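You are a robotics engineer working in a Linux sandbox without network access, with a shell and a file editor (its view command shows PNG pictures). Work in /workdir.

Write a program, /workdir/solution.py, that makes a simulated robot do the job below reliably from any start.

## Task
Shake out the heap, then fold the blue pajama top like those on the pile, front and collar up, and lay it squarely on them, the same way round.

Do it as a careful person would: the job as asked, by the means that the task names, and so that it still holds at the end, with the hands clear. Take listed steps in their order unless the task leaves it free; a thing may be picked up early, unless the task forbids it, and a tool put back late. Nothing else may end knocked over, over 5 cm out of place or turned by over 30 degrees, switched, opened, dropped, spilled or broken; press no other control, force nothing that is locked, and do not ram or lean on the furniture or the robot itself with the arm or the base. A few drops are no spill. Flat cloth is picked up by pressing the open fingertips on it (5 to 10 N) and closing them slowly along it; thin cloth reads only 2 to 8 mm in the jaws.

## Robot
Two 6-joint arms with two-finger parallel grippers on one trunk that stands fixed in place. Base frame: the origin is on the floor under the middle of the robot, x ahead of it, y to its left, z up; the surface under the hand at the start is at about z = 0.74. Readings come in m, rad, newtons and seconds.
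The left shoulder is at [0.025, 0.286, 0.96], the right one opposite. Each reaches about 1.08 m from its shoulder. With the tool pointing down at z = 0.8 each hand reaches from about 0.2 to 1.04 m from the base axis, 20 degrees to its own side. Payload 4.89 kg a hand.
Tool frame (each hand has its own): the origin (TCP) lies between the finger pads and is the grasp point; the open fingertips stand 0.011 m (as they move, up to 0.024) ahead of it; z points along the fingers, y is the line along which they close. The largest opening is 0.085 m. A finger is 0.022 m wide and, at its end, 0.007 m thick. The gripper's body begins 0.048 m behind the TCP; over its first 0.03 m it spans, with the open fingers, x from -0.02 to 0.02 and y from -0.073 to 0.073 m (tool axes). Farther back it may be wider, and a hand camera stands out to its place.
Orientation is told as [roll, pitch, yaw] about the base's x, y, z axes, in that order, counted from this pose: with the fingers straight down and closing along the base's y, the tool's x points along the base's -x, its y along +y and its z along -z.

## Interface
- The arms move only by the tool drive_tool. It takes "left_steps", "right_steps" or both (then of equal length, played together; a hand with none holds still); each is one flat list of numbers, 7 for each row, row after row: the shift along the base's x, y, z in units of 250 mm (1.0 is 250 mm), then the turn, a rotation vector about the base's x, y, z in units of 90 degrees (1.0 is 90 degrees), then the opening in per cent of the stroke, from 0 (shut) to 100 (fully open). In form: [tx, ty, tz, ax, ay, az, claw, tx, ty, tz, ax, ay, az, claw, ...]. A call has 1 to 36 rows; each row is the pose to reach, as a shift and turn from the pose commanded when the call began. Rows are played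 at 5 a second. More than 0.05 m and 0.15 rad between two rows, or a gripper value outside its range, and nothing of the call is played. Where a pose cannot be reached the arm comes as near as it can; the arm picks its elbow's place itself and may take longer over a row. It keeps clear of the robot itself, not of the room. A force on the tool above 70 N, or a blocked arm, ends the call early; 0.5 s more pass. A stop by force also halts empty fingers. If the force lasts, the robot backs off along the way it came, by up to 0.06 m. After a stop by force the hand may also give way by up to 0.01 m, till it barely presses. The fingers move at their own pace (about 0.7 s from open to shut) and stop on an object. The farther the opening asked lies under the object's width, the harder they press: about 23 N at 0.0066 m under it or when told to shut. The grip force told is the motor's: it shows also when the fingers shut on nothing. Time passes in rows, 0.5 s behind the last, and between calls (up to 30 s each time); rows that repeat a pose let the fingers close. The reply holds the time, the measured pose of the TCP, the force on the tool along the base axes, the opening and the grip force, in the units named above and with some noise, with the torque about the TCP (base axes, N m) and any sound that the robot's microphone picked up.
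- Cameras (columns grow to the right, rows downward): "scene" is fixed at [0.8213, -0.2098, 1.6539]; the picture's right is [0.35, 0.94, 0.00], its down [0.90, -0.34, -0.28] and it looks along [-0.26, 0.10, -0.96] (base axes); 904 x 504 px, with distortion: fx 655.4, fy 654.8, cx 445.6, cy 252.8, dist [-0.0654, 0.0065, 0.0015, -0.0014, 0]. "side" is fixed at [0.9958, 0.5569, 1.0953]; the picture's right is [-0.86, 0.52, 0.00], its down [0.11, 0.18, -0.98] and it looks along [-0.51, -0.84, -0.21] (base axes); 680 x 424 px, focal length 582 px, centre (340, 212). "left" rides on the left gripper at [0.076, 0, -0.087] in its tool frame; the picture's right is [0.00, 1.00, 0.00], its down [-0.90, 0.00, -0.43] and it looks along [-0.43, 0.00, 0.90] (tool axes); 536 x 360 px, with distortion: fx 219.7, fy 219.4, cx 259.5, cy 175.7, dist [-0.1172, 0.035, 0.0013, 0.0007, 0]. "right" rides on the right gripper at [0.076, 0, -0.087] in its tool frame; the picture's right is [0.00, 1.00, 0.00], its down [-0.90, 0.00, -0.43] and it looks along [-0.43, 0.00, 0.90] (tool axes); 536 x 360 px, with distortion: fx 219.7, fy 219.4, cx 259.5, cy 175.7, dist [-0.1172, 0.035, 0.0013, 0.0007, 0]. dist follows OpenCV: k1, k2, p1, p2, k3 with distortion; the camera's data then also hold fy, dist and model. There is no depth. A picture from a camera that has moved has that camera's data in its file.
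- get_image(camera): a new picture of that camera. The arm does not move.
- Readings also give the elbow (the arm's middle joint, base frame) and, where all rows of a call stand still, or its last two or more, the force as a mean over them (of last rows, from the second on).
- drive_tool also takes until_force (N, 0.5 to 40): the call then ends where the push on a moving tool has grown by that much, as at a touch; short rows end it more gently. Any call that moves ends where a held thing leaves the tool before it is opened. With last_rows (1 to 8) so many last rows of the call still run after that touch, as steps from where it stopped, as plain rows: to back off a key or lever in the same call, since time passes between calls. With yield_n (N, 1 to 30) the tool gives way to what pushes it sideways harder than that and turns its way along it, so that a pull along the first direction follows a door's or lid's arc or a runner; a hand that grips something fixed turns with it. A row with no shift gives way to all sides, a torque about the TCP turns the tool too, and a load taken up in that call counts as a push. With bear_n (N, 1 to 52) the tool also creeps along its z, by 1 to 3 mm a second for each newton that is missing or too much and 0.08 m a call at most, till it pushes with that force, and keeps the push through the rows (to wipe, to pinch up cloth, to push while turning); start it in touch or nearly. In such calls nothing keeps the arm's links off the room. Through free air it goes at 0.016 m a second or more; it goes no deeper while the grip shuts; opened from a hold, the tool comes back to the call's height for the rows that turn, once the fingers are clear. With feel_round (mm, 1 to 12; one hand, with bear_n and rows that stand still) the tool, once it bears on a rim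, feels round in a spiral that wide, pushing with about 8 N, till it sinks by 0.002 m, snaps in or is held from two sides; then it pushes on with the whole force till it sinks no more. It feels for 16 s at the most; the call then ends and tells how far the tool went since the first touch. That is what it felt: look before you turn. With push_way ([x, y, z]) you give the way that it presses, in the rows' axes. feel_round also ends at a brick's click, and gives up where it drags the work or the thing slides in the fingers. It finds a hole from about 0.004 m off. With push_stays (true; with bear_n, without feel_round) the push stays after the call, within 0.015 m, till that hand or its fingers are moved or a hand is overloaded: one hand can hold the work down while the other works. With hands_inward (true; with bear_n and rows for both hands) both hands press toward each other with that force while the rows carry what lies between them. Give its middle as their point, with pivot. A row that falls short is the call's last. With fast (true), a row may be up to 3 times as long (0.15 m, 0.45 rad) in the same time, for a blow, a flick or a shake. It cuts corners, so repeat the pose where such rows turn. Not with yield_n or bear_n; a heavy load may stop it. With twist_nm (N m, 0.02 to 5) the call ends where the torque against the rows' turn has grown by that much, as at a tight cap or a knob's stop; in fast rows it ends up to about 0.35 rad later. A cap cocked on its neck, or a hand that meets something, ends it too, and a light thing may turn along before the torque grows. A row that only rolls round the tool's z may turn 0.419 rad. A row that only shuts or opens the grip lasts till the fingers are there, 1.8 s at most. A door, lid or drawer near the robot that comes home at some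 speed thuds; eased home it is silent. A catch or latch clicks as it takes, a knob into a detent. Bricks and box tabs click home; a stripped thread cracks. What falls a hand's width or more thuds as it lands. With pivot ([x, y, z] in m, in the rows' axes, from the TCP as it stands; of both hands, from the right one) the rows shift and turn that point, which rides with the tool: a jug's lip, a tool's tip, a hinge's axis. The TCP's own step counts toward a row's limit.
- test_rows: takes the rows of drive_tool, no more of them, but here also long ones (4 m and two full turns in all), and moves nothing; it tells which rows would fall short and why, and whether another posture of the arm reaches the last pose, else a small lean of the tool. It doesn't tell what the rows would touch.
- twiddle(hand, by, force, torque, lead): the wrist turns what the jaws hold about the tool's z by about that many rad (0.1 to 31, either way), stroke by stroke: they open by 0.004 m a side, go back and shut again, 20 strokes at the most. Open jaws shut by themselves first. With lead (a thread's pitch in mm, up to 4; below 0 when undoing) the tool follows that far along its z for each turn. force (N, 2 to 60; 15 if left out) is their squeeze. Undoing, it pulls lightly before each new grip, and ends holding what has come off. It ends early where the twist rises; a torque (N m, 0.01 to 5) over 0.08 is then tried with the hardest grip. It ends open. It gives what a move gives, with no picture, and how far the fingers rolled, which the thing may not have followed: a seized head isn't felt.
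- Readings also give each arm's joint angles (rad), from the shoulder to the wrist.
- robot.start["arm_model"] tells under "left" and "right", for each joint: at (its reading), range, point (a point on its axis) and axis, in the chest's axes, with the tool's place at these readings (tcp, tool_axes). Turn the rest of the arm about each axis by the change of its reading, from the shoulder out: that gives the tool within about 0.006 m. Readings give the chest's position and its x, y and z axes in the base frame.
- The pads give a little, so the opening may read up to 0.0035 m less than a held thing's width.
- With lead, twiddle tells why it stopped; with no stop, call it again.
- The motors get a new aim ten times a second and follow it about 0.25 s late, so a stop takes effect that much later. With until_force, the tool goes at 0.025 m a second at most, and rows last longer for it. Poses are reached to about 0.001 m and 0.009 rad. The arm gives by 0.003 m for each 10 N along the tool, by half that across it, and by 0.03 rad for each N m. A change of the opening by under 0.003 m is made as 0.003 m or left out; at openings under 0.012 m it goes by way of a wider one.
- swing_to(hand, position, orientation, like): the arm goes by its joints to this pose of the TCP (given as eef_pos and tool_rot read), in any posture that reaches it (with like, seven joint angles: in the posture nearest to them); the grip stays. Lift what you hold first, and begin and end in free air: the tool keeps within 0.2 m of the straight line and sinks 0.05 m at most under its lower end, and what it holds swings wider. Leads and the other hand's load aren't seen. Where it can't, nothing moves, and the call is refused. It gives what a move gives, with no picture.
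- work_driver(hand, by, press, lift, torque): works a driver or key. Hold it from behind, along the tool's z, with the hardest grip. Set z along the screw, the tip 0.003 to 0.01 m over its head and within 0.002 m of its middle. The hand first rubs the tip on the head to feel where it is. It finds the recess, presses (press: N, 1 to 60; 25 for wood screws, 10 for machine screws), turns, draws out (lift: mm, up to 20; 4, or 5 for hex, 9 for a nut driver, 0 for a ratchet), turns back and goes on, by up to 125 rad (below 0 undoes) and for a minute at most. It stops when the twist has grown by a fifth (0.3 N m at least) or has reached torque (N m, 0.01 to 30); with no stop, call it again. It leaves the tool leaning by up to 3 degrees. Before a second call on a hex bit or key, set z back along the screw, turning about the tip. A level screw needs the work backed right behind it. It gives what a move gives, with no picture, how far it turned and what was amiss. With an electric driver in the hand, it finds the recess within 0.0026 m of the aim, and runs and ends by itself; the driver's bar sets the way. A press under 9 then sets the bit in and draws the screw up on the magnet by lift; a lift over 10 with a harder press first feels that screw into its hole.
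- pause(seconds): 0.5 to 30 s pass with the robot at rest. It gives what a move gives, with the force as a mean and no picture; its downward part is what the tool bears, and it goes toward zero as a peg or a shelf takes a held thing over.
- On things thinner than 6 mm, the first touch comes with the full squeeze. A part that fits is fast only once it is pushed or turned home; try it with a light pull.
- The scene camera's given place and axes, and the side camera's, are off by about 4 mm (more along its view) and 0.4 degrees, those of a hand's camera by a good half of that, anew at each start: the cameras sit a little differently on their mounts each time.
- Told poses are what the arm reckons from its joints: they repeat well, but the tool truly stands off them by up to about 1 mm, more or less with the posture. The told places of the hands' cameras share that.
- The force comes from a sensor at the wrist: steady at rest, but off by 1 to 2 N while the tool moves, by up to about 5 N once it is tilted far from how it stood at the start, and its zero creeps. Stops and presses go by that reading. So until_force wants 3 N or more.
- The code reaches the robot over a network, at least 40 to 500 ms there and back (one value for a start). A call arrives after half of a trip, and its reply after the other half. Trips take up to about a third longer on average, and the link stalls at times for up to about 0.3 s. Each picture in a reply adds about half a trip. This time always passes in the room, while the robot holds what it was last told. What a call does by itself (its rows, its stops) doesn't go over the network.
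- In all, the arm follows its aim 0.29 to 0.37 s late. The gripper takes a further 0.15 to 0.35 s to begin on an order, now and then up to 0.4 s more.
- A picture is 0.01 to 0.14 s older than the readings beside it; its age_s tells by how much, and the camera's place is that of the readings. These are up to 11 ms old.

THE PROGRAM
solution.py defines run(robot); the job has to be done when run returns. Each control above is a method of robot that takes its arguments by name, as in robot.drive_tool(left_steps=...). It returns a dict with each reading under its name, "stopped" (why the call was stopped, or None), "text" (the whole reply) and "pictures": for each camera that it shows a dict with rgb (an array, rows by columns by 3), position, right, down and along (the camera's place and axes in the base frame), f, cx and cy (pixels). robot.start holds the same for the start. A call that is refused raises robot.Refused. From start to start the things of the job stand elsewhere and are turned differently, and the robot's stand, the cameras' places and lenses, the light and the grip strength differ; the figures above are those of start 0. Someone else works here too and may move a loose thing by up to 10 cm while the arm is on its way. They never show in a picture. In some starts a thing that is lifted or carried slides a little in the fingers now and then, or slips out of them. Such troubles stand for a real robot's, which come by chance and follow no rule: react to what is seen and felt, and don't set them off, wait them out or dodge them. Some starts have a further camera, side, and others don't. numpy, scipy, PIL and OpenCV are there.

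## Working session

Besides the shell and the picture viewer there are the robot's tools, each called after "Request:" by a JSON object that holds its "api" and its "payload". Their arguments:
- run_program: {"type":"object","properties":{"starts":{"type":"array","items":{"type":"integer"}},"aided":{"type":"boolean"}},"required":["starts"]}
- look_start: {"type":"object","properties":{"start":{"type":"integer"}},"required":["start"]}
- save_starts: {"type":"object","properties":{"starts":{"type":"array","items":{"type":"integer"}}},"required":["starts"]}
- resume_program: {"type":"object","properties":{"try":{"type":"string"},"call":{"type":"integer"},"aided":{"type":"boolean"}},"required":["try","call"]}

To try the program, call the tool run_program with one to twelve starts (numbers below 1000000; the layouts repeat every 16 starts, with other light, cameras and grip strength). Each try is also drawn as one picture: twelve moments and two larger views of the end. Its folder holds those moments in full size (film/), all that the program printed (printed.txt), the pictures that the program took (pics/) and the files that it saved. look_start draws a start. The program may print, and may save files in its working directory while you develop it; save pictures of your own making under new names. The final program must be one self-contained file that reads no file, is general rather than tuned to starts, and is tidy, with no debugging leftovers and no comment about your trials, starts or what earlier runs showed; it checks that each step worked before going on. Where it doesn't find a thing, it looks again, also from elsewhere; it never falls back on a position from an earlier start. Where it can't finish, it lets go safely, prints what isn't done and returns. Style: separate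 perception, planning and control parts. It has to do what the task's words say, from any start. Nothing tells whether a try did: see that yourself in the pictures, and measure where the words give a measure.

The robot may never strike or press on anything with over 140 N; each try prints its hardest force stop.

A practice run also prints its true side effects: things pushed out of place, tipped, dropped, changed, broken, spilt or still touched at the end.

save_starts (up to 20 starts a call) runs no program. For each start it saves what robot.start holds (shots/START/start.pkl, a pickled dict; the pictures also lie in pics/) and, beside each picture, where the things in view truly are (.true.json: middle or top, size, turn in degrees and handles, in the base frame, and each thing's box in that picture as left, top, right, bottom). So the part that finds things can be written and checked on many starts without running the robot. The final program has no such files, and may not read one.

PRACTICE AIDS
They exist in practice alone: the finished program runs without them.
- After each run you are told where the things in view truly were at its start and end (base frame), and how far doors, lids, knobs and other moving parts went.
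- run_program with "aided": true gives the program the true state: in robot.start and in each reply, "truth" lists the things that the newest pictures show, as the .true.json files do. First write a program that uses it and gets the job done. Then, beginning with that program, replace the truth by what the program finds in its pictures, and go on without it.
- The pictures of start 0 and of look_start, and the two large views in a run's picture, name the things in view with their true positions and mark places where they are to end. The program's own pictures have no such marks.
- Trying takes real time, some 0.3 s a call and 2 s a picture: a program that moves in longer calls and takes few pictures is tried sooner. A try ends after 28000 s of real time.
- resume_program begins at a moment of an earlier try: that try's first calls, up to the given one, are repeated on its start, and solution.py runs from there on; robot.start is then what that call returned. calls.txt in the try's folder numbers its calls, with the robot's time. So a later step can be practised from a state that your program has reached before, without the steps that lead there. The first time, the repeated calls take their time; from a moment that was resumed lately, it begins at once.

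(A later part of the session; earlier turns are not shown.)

View /workdir/my/m0.png

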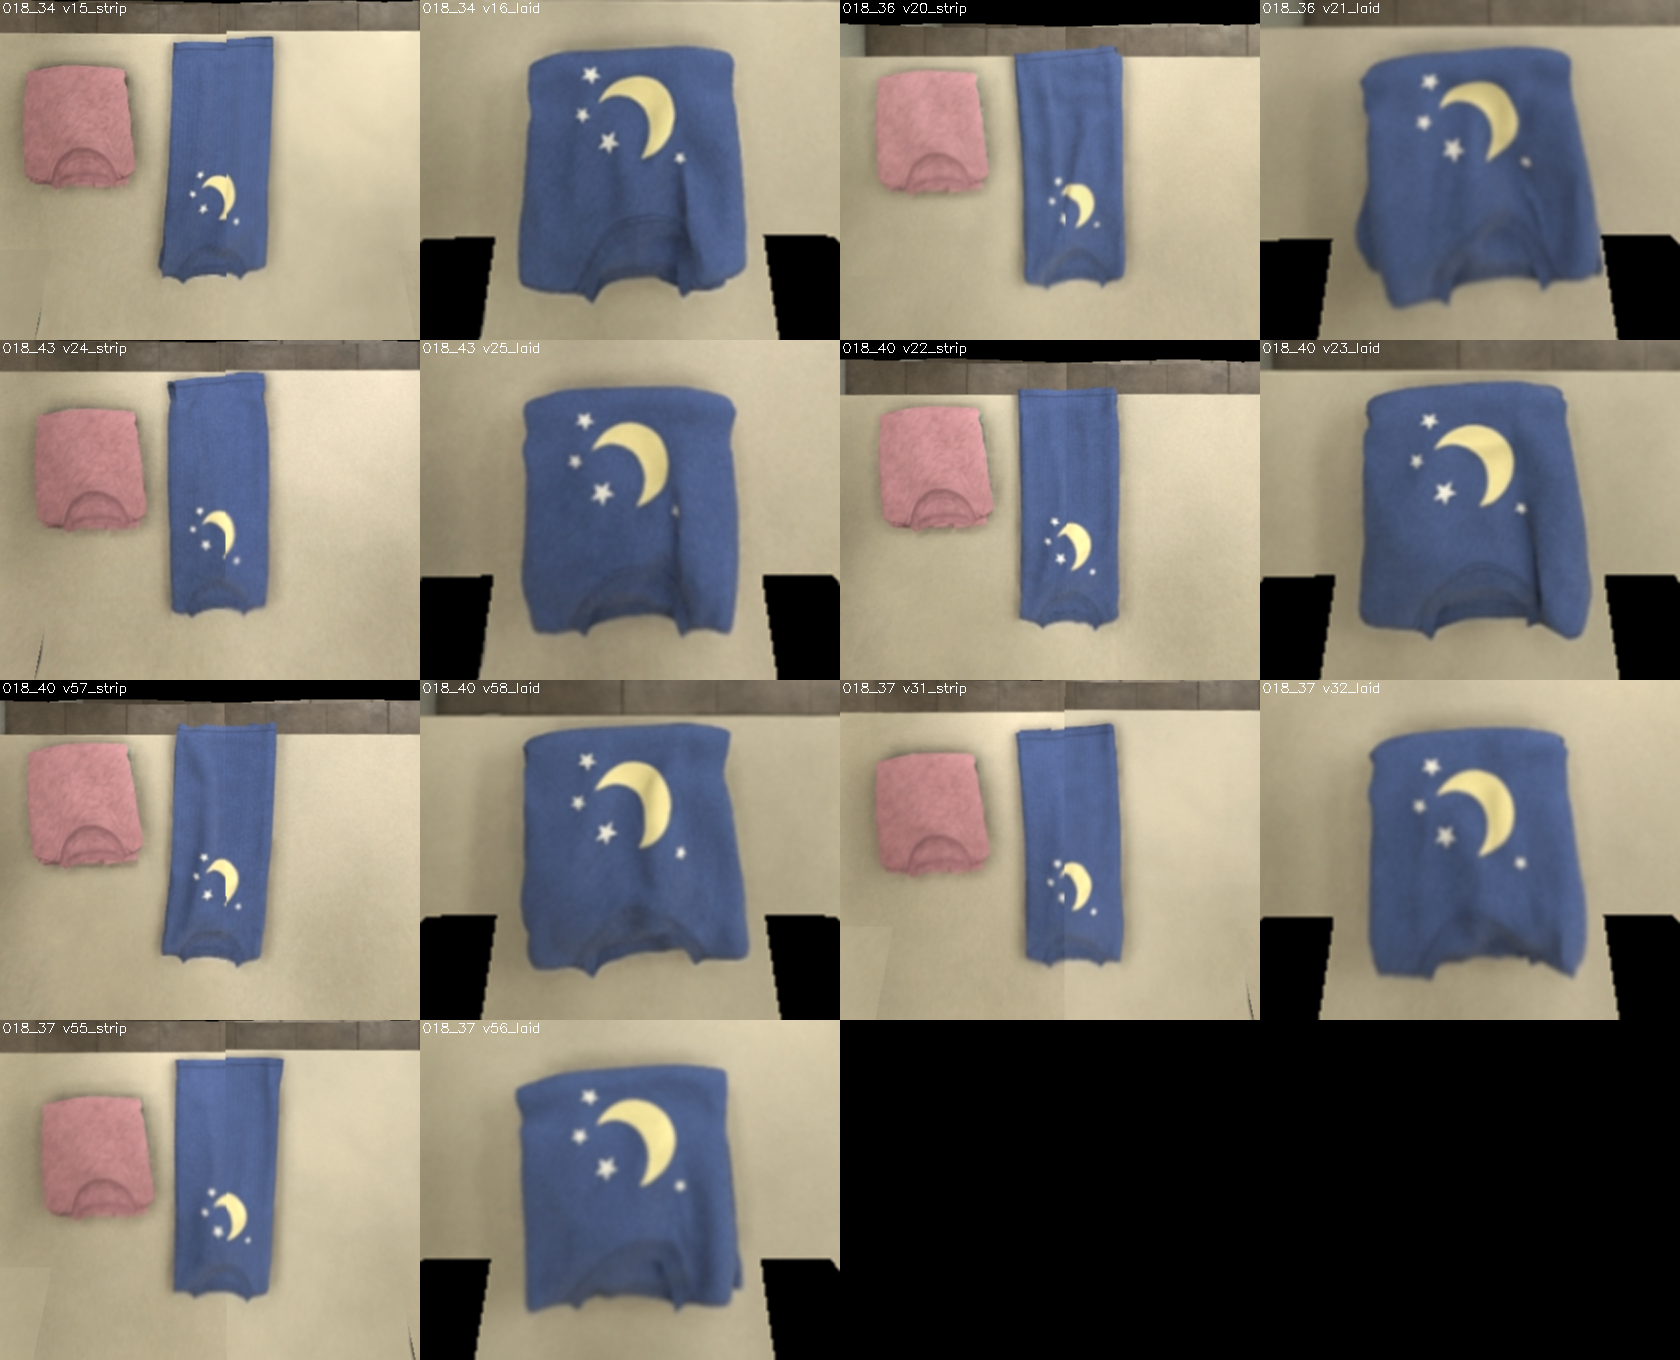

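```bash
cd /workdir; ls; wc -l new/*.py; cat my/build.sh; cat new/a_head.py new/b_see.py
```

```text
__pycache__
my
new
pics
runs
shots
solution.py
src
start0
   83 new/a_head.py
  245 new/b_see.py
  183 new/c_measure.py
  409 new/d_plan.py
  466 new/e_control.py
 1386 total
#!/bin/bash
# build.sh [final]
cd /workdir/new
if [ "$1" = final ]; then cat a_head.py b_see.py c_measure.py d_plan.py e_control.py | grep -v '#D$' > ../solution.py
else cat a_head.py b_see.py c_measure.py d_plan.py e_control.py $2 > ../solution.py; fi
python3 -m py_compile ../solution.py && wc -l ../solution.py
"""Shakes out the blue pajama top, folds it like those on the pile and lays it on them.

The top is opened by hanging it from its corners until it lies front up with the hem toward the
robot. Its sides are folded under, and it is lifted at its middle, which halves it. It only stays
square when both hands lay it down, so the pile is slid within reach of both for that moment and
then slid back to where it stood.
"""
from collections import namedtuple

import cv2
import numpy as np
from scipy.optimize import minimize
from scipy.spatial.transform import Rotation
from scipy.stats import theilslopes

HANDS = ("left", "right")
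SIDE = {"left": 1, "right": -1}
OTHER = {"left": "right", "right": "left"}
TABLE_Z = 0.74
OPEN = 0.085
# Seconds after which no further attempt is begun, and what one attempt takes.
TIME_ALLOWED = 1200
TIME_FOR_A_FOLD = 350
NOT_FOLDED = "the top is not shaken out, folded and laid on the pile"

cv2.setNumThreads(1)
import time  #D
LOGF = open('log.txt', 'a')  #D
def log(*a):  #D
    print(*[np.round(x, 3).tolist() if isinstance(x, (np.ndarray, float, np.floating)) else x for x in a], file=LOGF, flush=True)  #D


def unit(v):
    return np.asarray(v, float) / max(np.linalg.norm(v), 1e-9)


def angle_of(v):
    return np.arctan2(v[1], v[0])


def direction(angle):
    return np.array([np.cos(angle), np.sin(angle)])


def left_of(v):
    return np.array([-v[1], v[0]])


def turning(angle):
    return np.column_stack([direction(angle), left_of(direction(angle))])


def wrap(angle):
    return (angle + np.pi) % (2 * np.pi) - np.pi


def distance(p, q):
    return float(np.linalg.norm(np.subtract(p, q)))


class Frame:
    """A place and heading on the table: along runs toward the collar, across to the left of that."""

    def __init__(self, origin, heading):
        self.origin, self.heading = np.array(origin, float), float(heading)
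        self.along = direction(heading)
        self.across = left_of(self.along)

    def point(self, along, across=0.0):
        return self.origin + along * self.along + across * self.across

    def local(self, points):
        return ((np.asarray(points) - self.origin) @ turning(self.heading)).T


class Mishap(Exception):
    """A step did not work, and may be tried again."""


class Unfinished(Exception):
    """The job cannot be finished."""


# ======================================================================================
# Perception
# ======================================================================================

GRID_ORIGIN = np.array([0.36, -0.95])
GRID_STEP = 0.002
GRID_X, GRID_Y = np.meshgrid(
    np.arange(GRID_ORIGIN[0], 1.26, GRID_STEP, dtype=np.float32),
    np.arange(GRID_ORIGIN[1], 0.65, GRID_STEP, dtype=np.float32),
    indexing="ij",
)
TABLE_COLOUR = np.array([200.0, 188.0, 158.0])
# The rounded, shaded edges of a folded top make it look this much smaller on each side.
EDGE_ROUNDING = 0.006


def points_of(mask):
    return np.argwhere(mask) * GRID_STEP + GRID_ORIGIN


def cell_of(point):
    return np.round((np.asarray(point) - GRID_ORIGIN) / GRID_STEP).astype(int)


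def shrunk(mask, metres):
    size = 2 * round(metres / GRID_STEP) + 1
    return cv2.erode(mask.astype(np.uint8), np.ones((size, size), np.uint8)) > 0


def grown(mask, metres):
    return ~shrunk(~mask, metres)


def largest_patch(mask):
    """The largest connected part of a mask, with its holes filled."""
    mask = cv2.morphologyEx(mask.astype(np.uint8), cv2.MORPH_OPEN, np.ones((3, 3), np.uint8))
    contours = cv2.findContours(mask, cv2.RETR_EXTERNAL, cv2.CHAIN_APPROX_SIMPLE)[0]
    patch = np.zeros_like(mask)
    if contours:
        cv2.drawContours(patch, [max(contours, key=cv2.contourArea)], -1, 1, -1)
    return patch > 0


def rectify(picture, z):
    """A hand camera's picture laid on the plane at height z, and how finely it shows each cell."""
    rays = np.dstack([GRID_X, GRID_Y, np.full_like(GRID_X, z)]) - np.float32(picture["position"])
    rays = cv2.transform(rays, np.float32([picture["right"], picture["down"], picture["along"]]))
    depth = np.maximum(rays[..., 2], 1e-3)
    x, y = rays[..., 0] / depth, rays[..., 1] / depth
    r2 = np.minimum(x * x + y * y, 9)
    k1, k2, p1, p2, k3 = map(float, picture.get("dist", np.zeros(5)))
    scale = 1 + r2 * (k1 + r2 * (k2 + r2 * k3))
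    x, y = (x * scale + 2 * p1 * x * y + p2 * (r2 + 2 * x * x),
            y * scale + 2 * p2 * x * y + p1 * (r2 + 2 * y * y))
    u = np.float32(picture["f"] * x + picture["cx"])
    v = np.float32(picture.get("fy", picture["f"]) * y + picture["cy"])
    rows, columns = picture["rgb"].shape[:2]
    inside = (r2 < 3) & (u > 1) & (v > 1) & (u < columns - 2) & (v < rows - 2)
    x = np.abs(x)
    fingers = (y > 0.58) | ((y > 0.12) & (x > 0.32) & ((y > 0.35) | (x < 0.39 + 0.75 * y)))
    fineness = (inside & ~fingers) * (depth * np.sqrt(1 + r2)) ** -1.5
    return cv2.remap(picture["rgb"], u, v, cv2.INTER_LINEAR), fineness


class TopView:
    """The table from straight above, put together from hand-camera pictures."""

    def __init__(self, pictures, z):
        self.pictures = pictures
        self.image = np.zeros(GRID_X.shape + (3,), np.float32)
        best = np.zeros(GRID_X.shape)
        middle = (np.abs(GRID_X - 0.85) < 0.25) & (np.abs(GRID_Y + 0.12) < 0.48)
        for picture in pictures:
            image, fineness = rectify(picture, z)
            sample = image[(fineness > 0) & middle][::9].astype(float)
            if len(sample) > 100:
                table = np.median(sample[sample[:, 1] >= np.percentile(sample[:, 1], 60)], axis=0)
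                finer = fineness > best
                self.image[finer] = image[finer] * TABLE_COLOUR / np.maximum(table, 1)
                best = np.maximum(best, fineness)
        self.seen = best > 0
        r, g, b = np.moveaxis(self.image + 3, 2, 0)
        blue = (b - r - np.maximum(0, 2 * g - r - b)) / (b + r)
        pink = np.minimum((r + b - 2 * g) / (r + b + 2 * g), (r - g) / (r + g))
        blue = cv2.GaussianBlur(blue, (0, 0), 0.8) > 0.10
        moon = (cv2.GaussianBlur((g - b) / (g + b), (0, 0), 0.8) > 0.13) & (g > 175) & grown(blue, 0.03)
        self.cloth = largest_patch(blue | grown(moon, 0.008))
        self.pink = cv2.GaussianBlur(pink, (0, 0), 1) > 0.05
        self.motif = shrunk(self.cloth, 0.006) & (r > 150)
        self.points = points_of(self.cloth)
        self.area = len(self.points) * GRID_STEP**2
        self.motif_area = self.motif.sum() * GRID_STEP**2
        self.motif_centre = points_of(self.motif).mean(0) if self.motif_area > 0.0002 else None


def find_table_edge(view):
    """The x of the table's near edge: the first step in brightness from the top toward the robot."""
    row, column = cell_of(view.points.mean(0))
    steps = []
    for picture in view.pictures:
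        image, fineness = rectify(picture, TABLE_Z)
        level = np.log(cv2.GaussianBlur(image.astype(np.float32), (0, 0), 1.2).sum(-1) + 20)
        level[~shrunk((fineness > 0) & ~view.cloth, 0.01)] = np.nan
        steps.append((np.roll(level, -2, 0) - np.roll(level, 2, 0))[:, column - 150:column + 150])
    profile = [abs(np.nanmedian(s)) if np.isfinite(s).sum() > 20 else 0 for s in np.hstack(steps)]
    for i in range(row - 30, 0, -1):
        if profile[i] > 0.07 and profile[i] >= profile[i - 1]:
            return GRID_ORIGIN[0] + i * GRID_STEP
    return None


Corner = namedtuple("Corner", "point inward bluntness")


def outline_corners(mask, radius=0.024):
    """Every point of the outline, with the share of a disc round it that is cloth."""
    contours = cv2.findContours(mask.astype(np.uint8), cv2.RETR_EXTERNAL, cv2.CHAIN_APPROX_NONE)[0]
    cells = max(contours, key=len)[:, 0, ::-1]
    k = round(radius / GRID_STEP)
    disc = np.argwhere(np.hypot(*np.mgrid[-k:k + 1, -k:k + 1]) <= k)
    filled = np.pad(mask, k)[cells[:, None, 0] + disc[:, 0], cells[:, None, 1] + disc[:, 1]]
    return [Corner(cell * GRID_STEP + GRID_ORIGIN, unit(f @ (disc - k)), f.mean())
            for cell, f in zip(cells, filled)]


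def sharp_tips(corners):
    tips = []
    for corner in sorted(corners, key=lambda c: c.bluntness):
        if corner.bluntness < 0.45 and all(distance(corner.point, t.point) > 0.05 for t in tips):
            tips.append(corner)
    return tips


def corner_near(corners, point, within):
    near = [c for c in corners if c.bluntness < 0.42 and distance(c.point, point) < within]
    return min(near, key=lambda c: c.bluntness + 2 * distance(c.point, point), default=None)


# The top lying flat, as (along, across) from its middle: hem corner, armpit, cuff, sleeve tip,
# shoulder and collar of one half; then the other half, so that it runs counterclockwise.
HALF_OUTLINE = np.array([[-0.23, -0.167], [0.025, -0.171], [0.013, -0.208], [0.098, -0.263],
                         [0.188, -0.150], [0.222, -0.070], [0.235, -0.057], [0.216, -0.025]])
OUTLINE = np.vstack([HALF_OUTLINE, HALF_OUTLINE[::-1] * [1, -1]])
# Hem corner, sleeve tip, sleeve tip, hem corner, and last the motif on the chest.
LANDMARKS = np.vstack([OUTLINE[[0, 3, 12, 15]], [0.085, 0.0]])

Lie = namedtuple("Lie", "match corners front_up")


class ShapeFitter:
    """Explains an outline as the top with one straight fold, and so names its corners."""

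    CELL, SIZE, TURNS = 0.004, 180, np.arange(72) * np.pi / 36

    def __init__(self):
        self.folds = np.array([(way, offset) for offset in np.arange(0.01, 0.27, 0.02)
                               for way in np.arange(0, 2 * np.pi, np.pi / 24)])
        shapes = [self.folded(*fold) for fold in self.folds]
        centres, radii = zip(*(self.radii(self.drawn(parts)) for parts, _, _ in shapes))
        self.centres, self.profiles = np.array(centres), np.float32(radii)
        self.motifs = np.array([marks[4] for _, marks, _ in shapes]) - self.centres

    @staticmethod
    def folded(way, offset):
        """The body and the flap, the landmarks, and how far each of these lay beyond the fold."""
        normal = direction(way)
        parts = []
        for side in (1, -1):
            beyond = side * (OUTLINE @ normal - offset)
            part = []
            for i, point in enumerate(OUTLINE):
                if beyond[i - 1] * beyond[i] < 0:
                    part.append(point + (OUTLINE[i - 1] - point) * beyond[i] / (beyond[i] - beyond[i - 1]))
                if beyond[i] <= 0:
                    part.append(point)
            parts.append(np.reshape(part, (-1, 2)))
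        parts[1] = parts[1] - 2 * np.outer(parts[1] @ normal - offset, normal)
        beyond = LANDMARKS @ normal - offset
        return parts, LANDMARKS - 2 * np.outer(np.maximum(beyond, 0), normal), beyond

    def drawn(self, parts):
        image = np.zeros((self.SIZE, self.SIZE), np.uint8)
        for part in parts:
            if len(part) > 2:
                cv2.fillPoly(image, [np.int32((part / self.CELL + self.SIZE / 2)[:, ::-1] * 16)], 1, shift=4)
        return image

    def radii(self, image):
        """The shape's centre, and how much of each ray from there is covered."""
        moments = cv2.moments(image, True)
        centre = np.array([moments["m01"], moments["m10"]]) / moments["m00"]
        rays = np.arange(self.SIZE // 2)[:, None, None] * direction(self.TURNS).T
        cells = np.clip(np.round(rays + centre).astype(int), 0, self.SIZE - 1)
        return (centre - self.SIZE / 2) * self.CELL, image[cells[..., 0], cells[..., 1]].sum(0) * self.CELL

    def placed(self, x):
        parts, marks, beyond = self.folded(x[0], x[1])
        turn = turning(x[2]).T
        return [part @ turn + x[3:] for part in parts], marks @ turn + x[3:], beyond

    def fit(self, view):
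        centre = view.points.mean(0)
        motif = None if view.motif_centre is None else view.motif_centre - centre
        span = (np.arange(self.SIZE) - self.SIZE / 2) * self.CELL
        u, v = np.meshgrid(*((span + c) / GRID_STEP for c in (centre - GRID_ORIGIN)[::-1]))
        seen = cv2.remap(view.cloth.astype(np.uint8), np.float32(u), np.float32(v), cv2.INTER_NEAREST)
        weight = np.minimum(6, sum(cv2.distanceTransform(m, cv2.DIST_L2, 3) for m in (seen, 1 - seen)))

        def cost(x):
            parts, marks, _ = self.placed(x)
            miss = 0 if motif is None else max(0, distance(marks[4], motif) - 0.03)
            return float(weight[self.drawn(parts) != seen].sum()) + 30000 * miss

        profile = np.float32(self.radii(seen)[1])
        errors = np.column_stack([np.abs(self.profiles - np.roll(profile, -k)).mean(1) for k in range(72)])
        if motif is not None:
            for k, turn in enumerate(self.TURNS):
                errors[:, k] += 0.1 * np.linalg.norm(self.motifs @ turning(turn).T - motif, axis=1)
        results, tried = [], []
        for index in np.argsort(errors, axis=None)[:600]:
            i, k = divmod(index, 72)
            x = np.r_[self.folds[i], self.TURNS[k], -turning(self.TURNS[k]) @ self.centres[i]]
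            marks = self.placed(x)[1][:4]
            if all(min(np.abs(marks - t).max(), np.abs(marks[::-1] - t).max()) > 0.09 for t in tried):
                tried.append(marks)
                simplex = x + np.vstack([np.zeros(5), np.diag([0.1, 0.015, 0.08, 0.01, 0.01])])
                results.append(minimize(cost, x, method="Nelder-Mead",
                                        options={"initial_simplex": simplex, "maxfev": 120}))
                if len(results) == 8:
                    break
        parts, marks, beyond = self.placed(min(results, key=lambda r: r.fun).x)
        model = self.drawn(parts)
        outline = outline_corners(view.cloth)
        corners = []
        for mark, d in zip(marks[:4], beyond):
            other = np.float32(parts[0 if d > 0 else 1])
            hidden = (abs(d) > 0.06 and len(other) > 2
                      and cv2.pointPolygonTest(other, tuple(map(float, mark)), True) > 0.015)
            corners.append(None if hidden else corner_near(outline, mark + centre, 0.07)
                           or corner_near(outline, mark + centre, 0.1))
        front_up = (motif is not None) == (beyond[4] < 0.03)
        view.polys = [p + centre for p in parts if len(p) > 2]  #D
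        return Lie((model & seen).sum() / (model | seen).sum(), corners, front_up)
```

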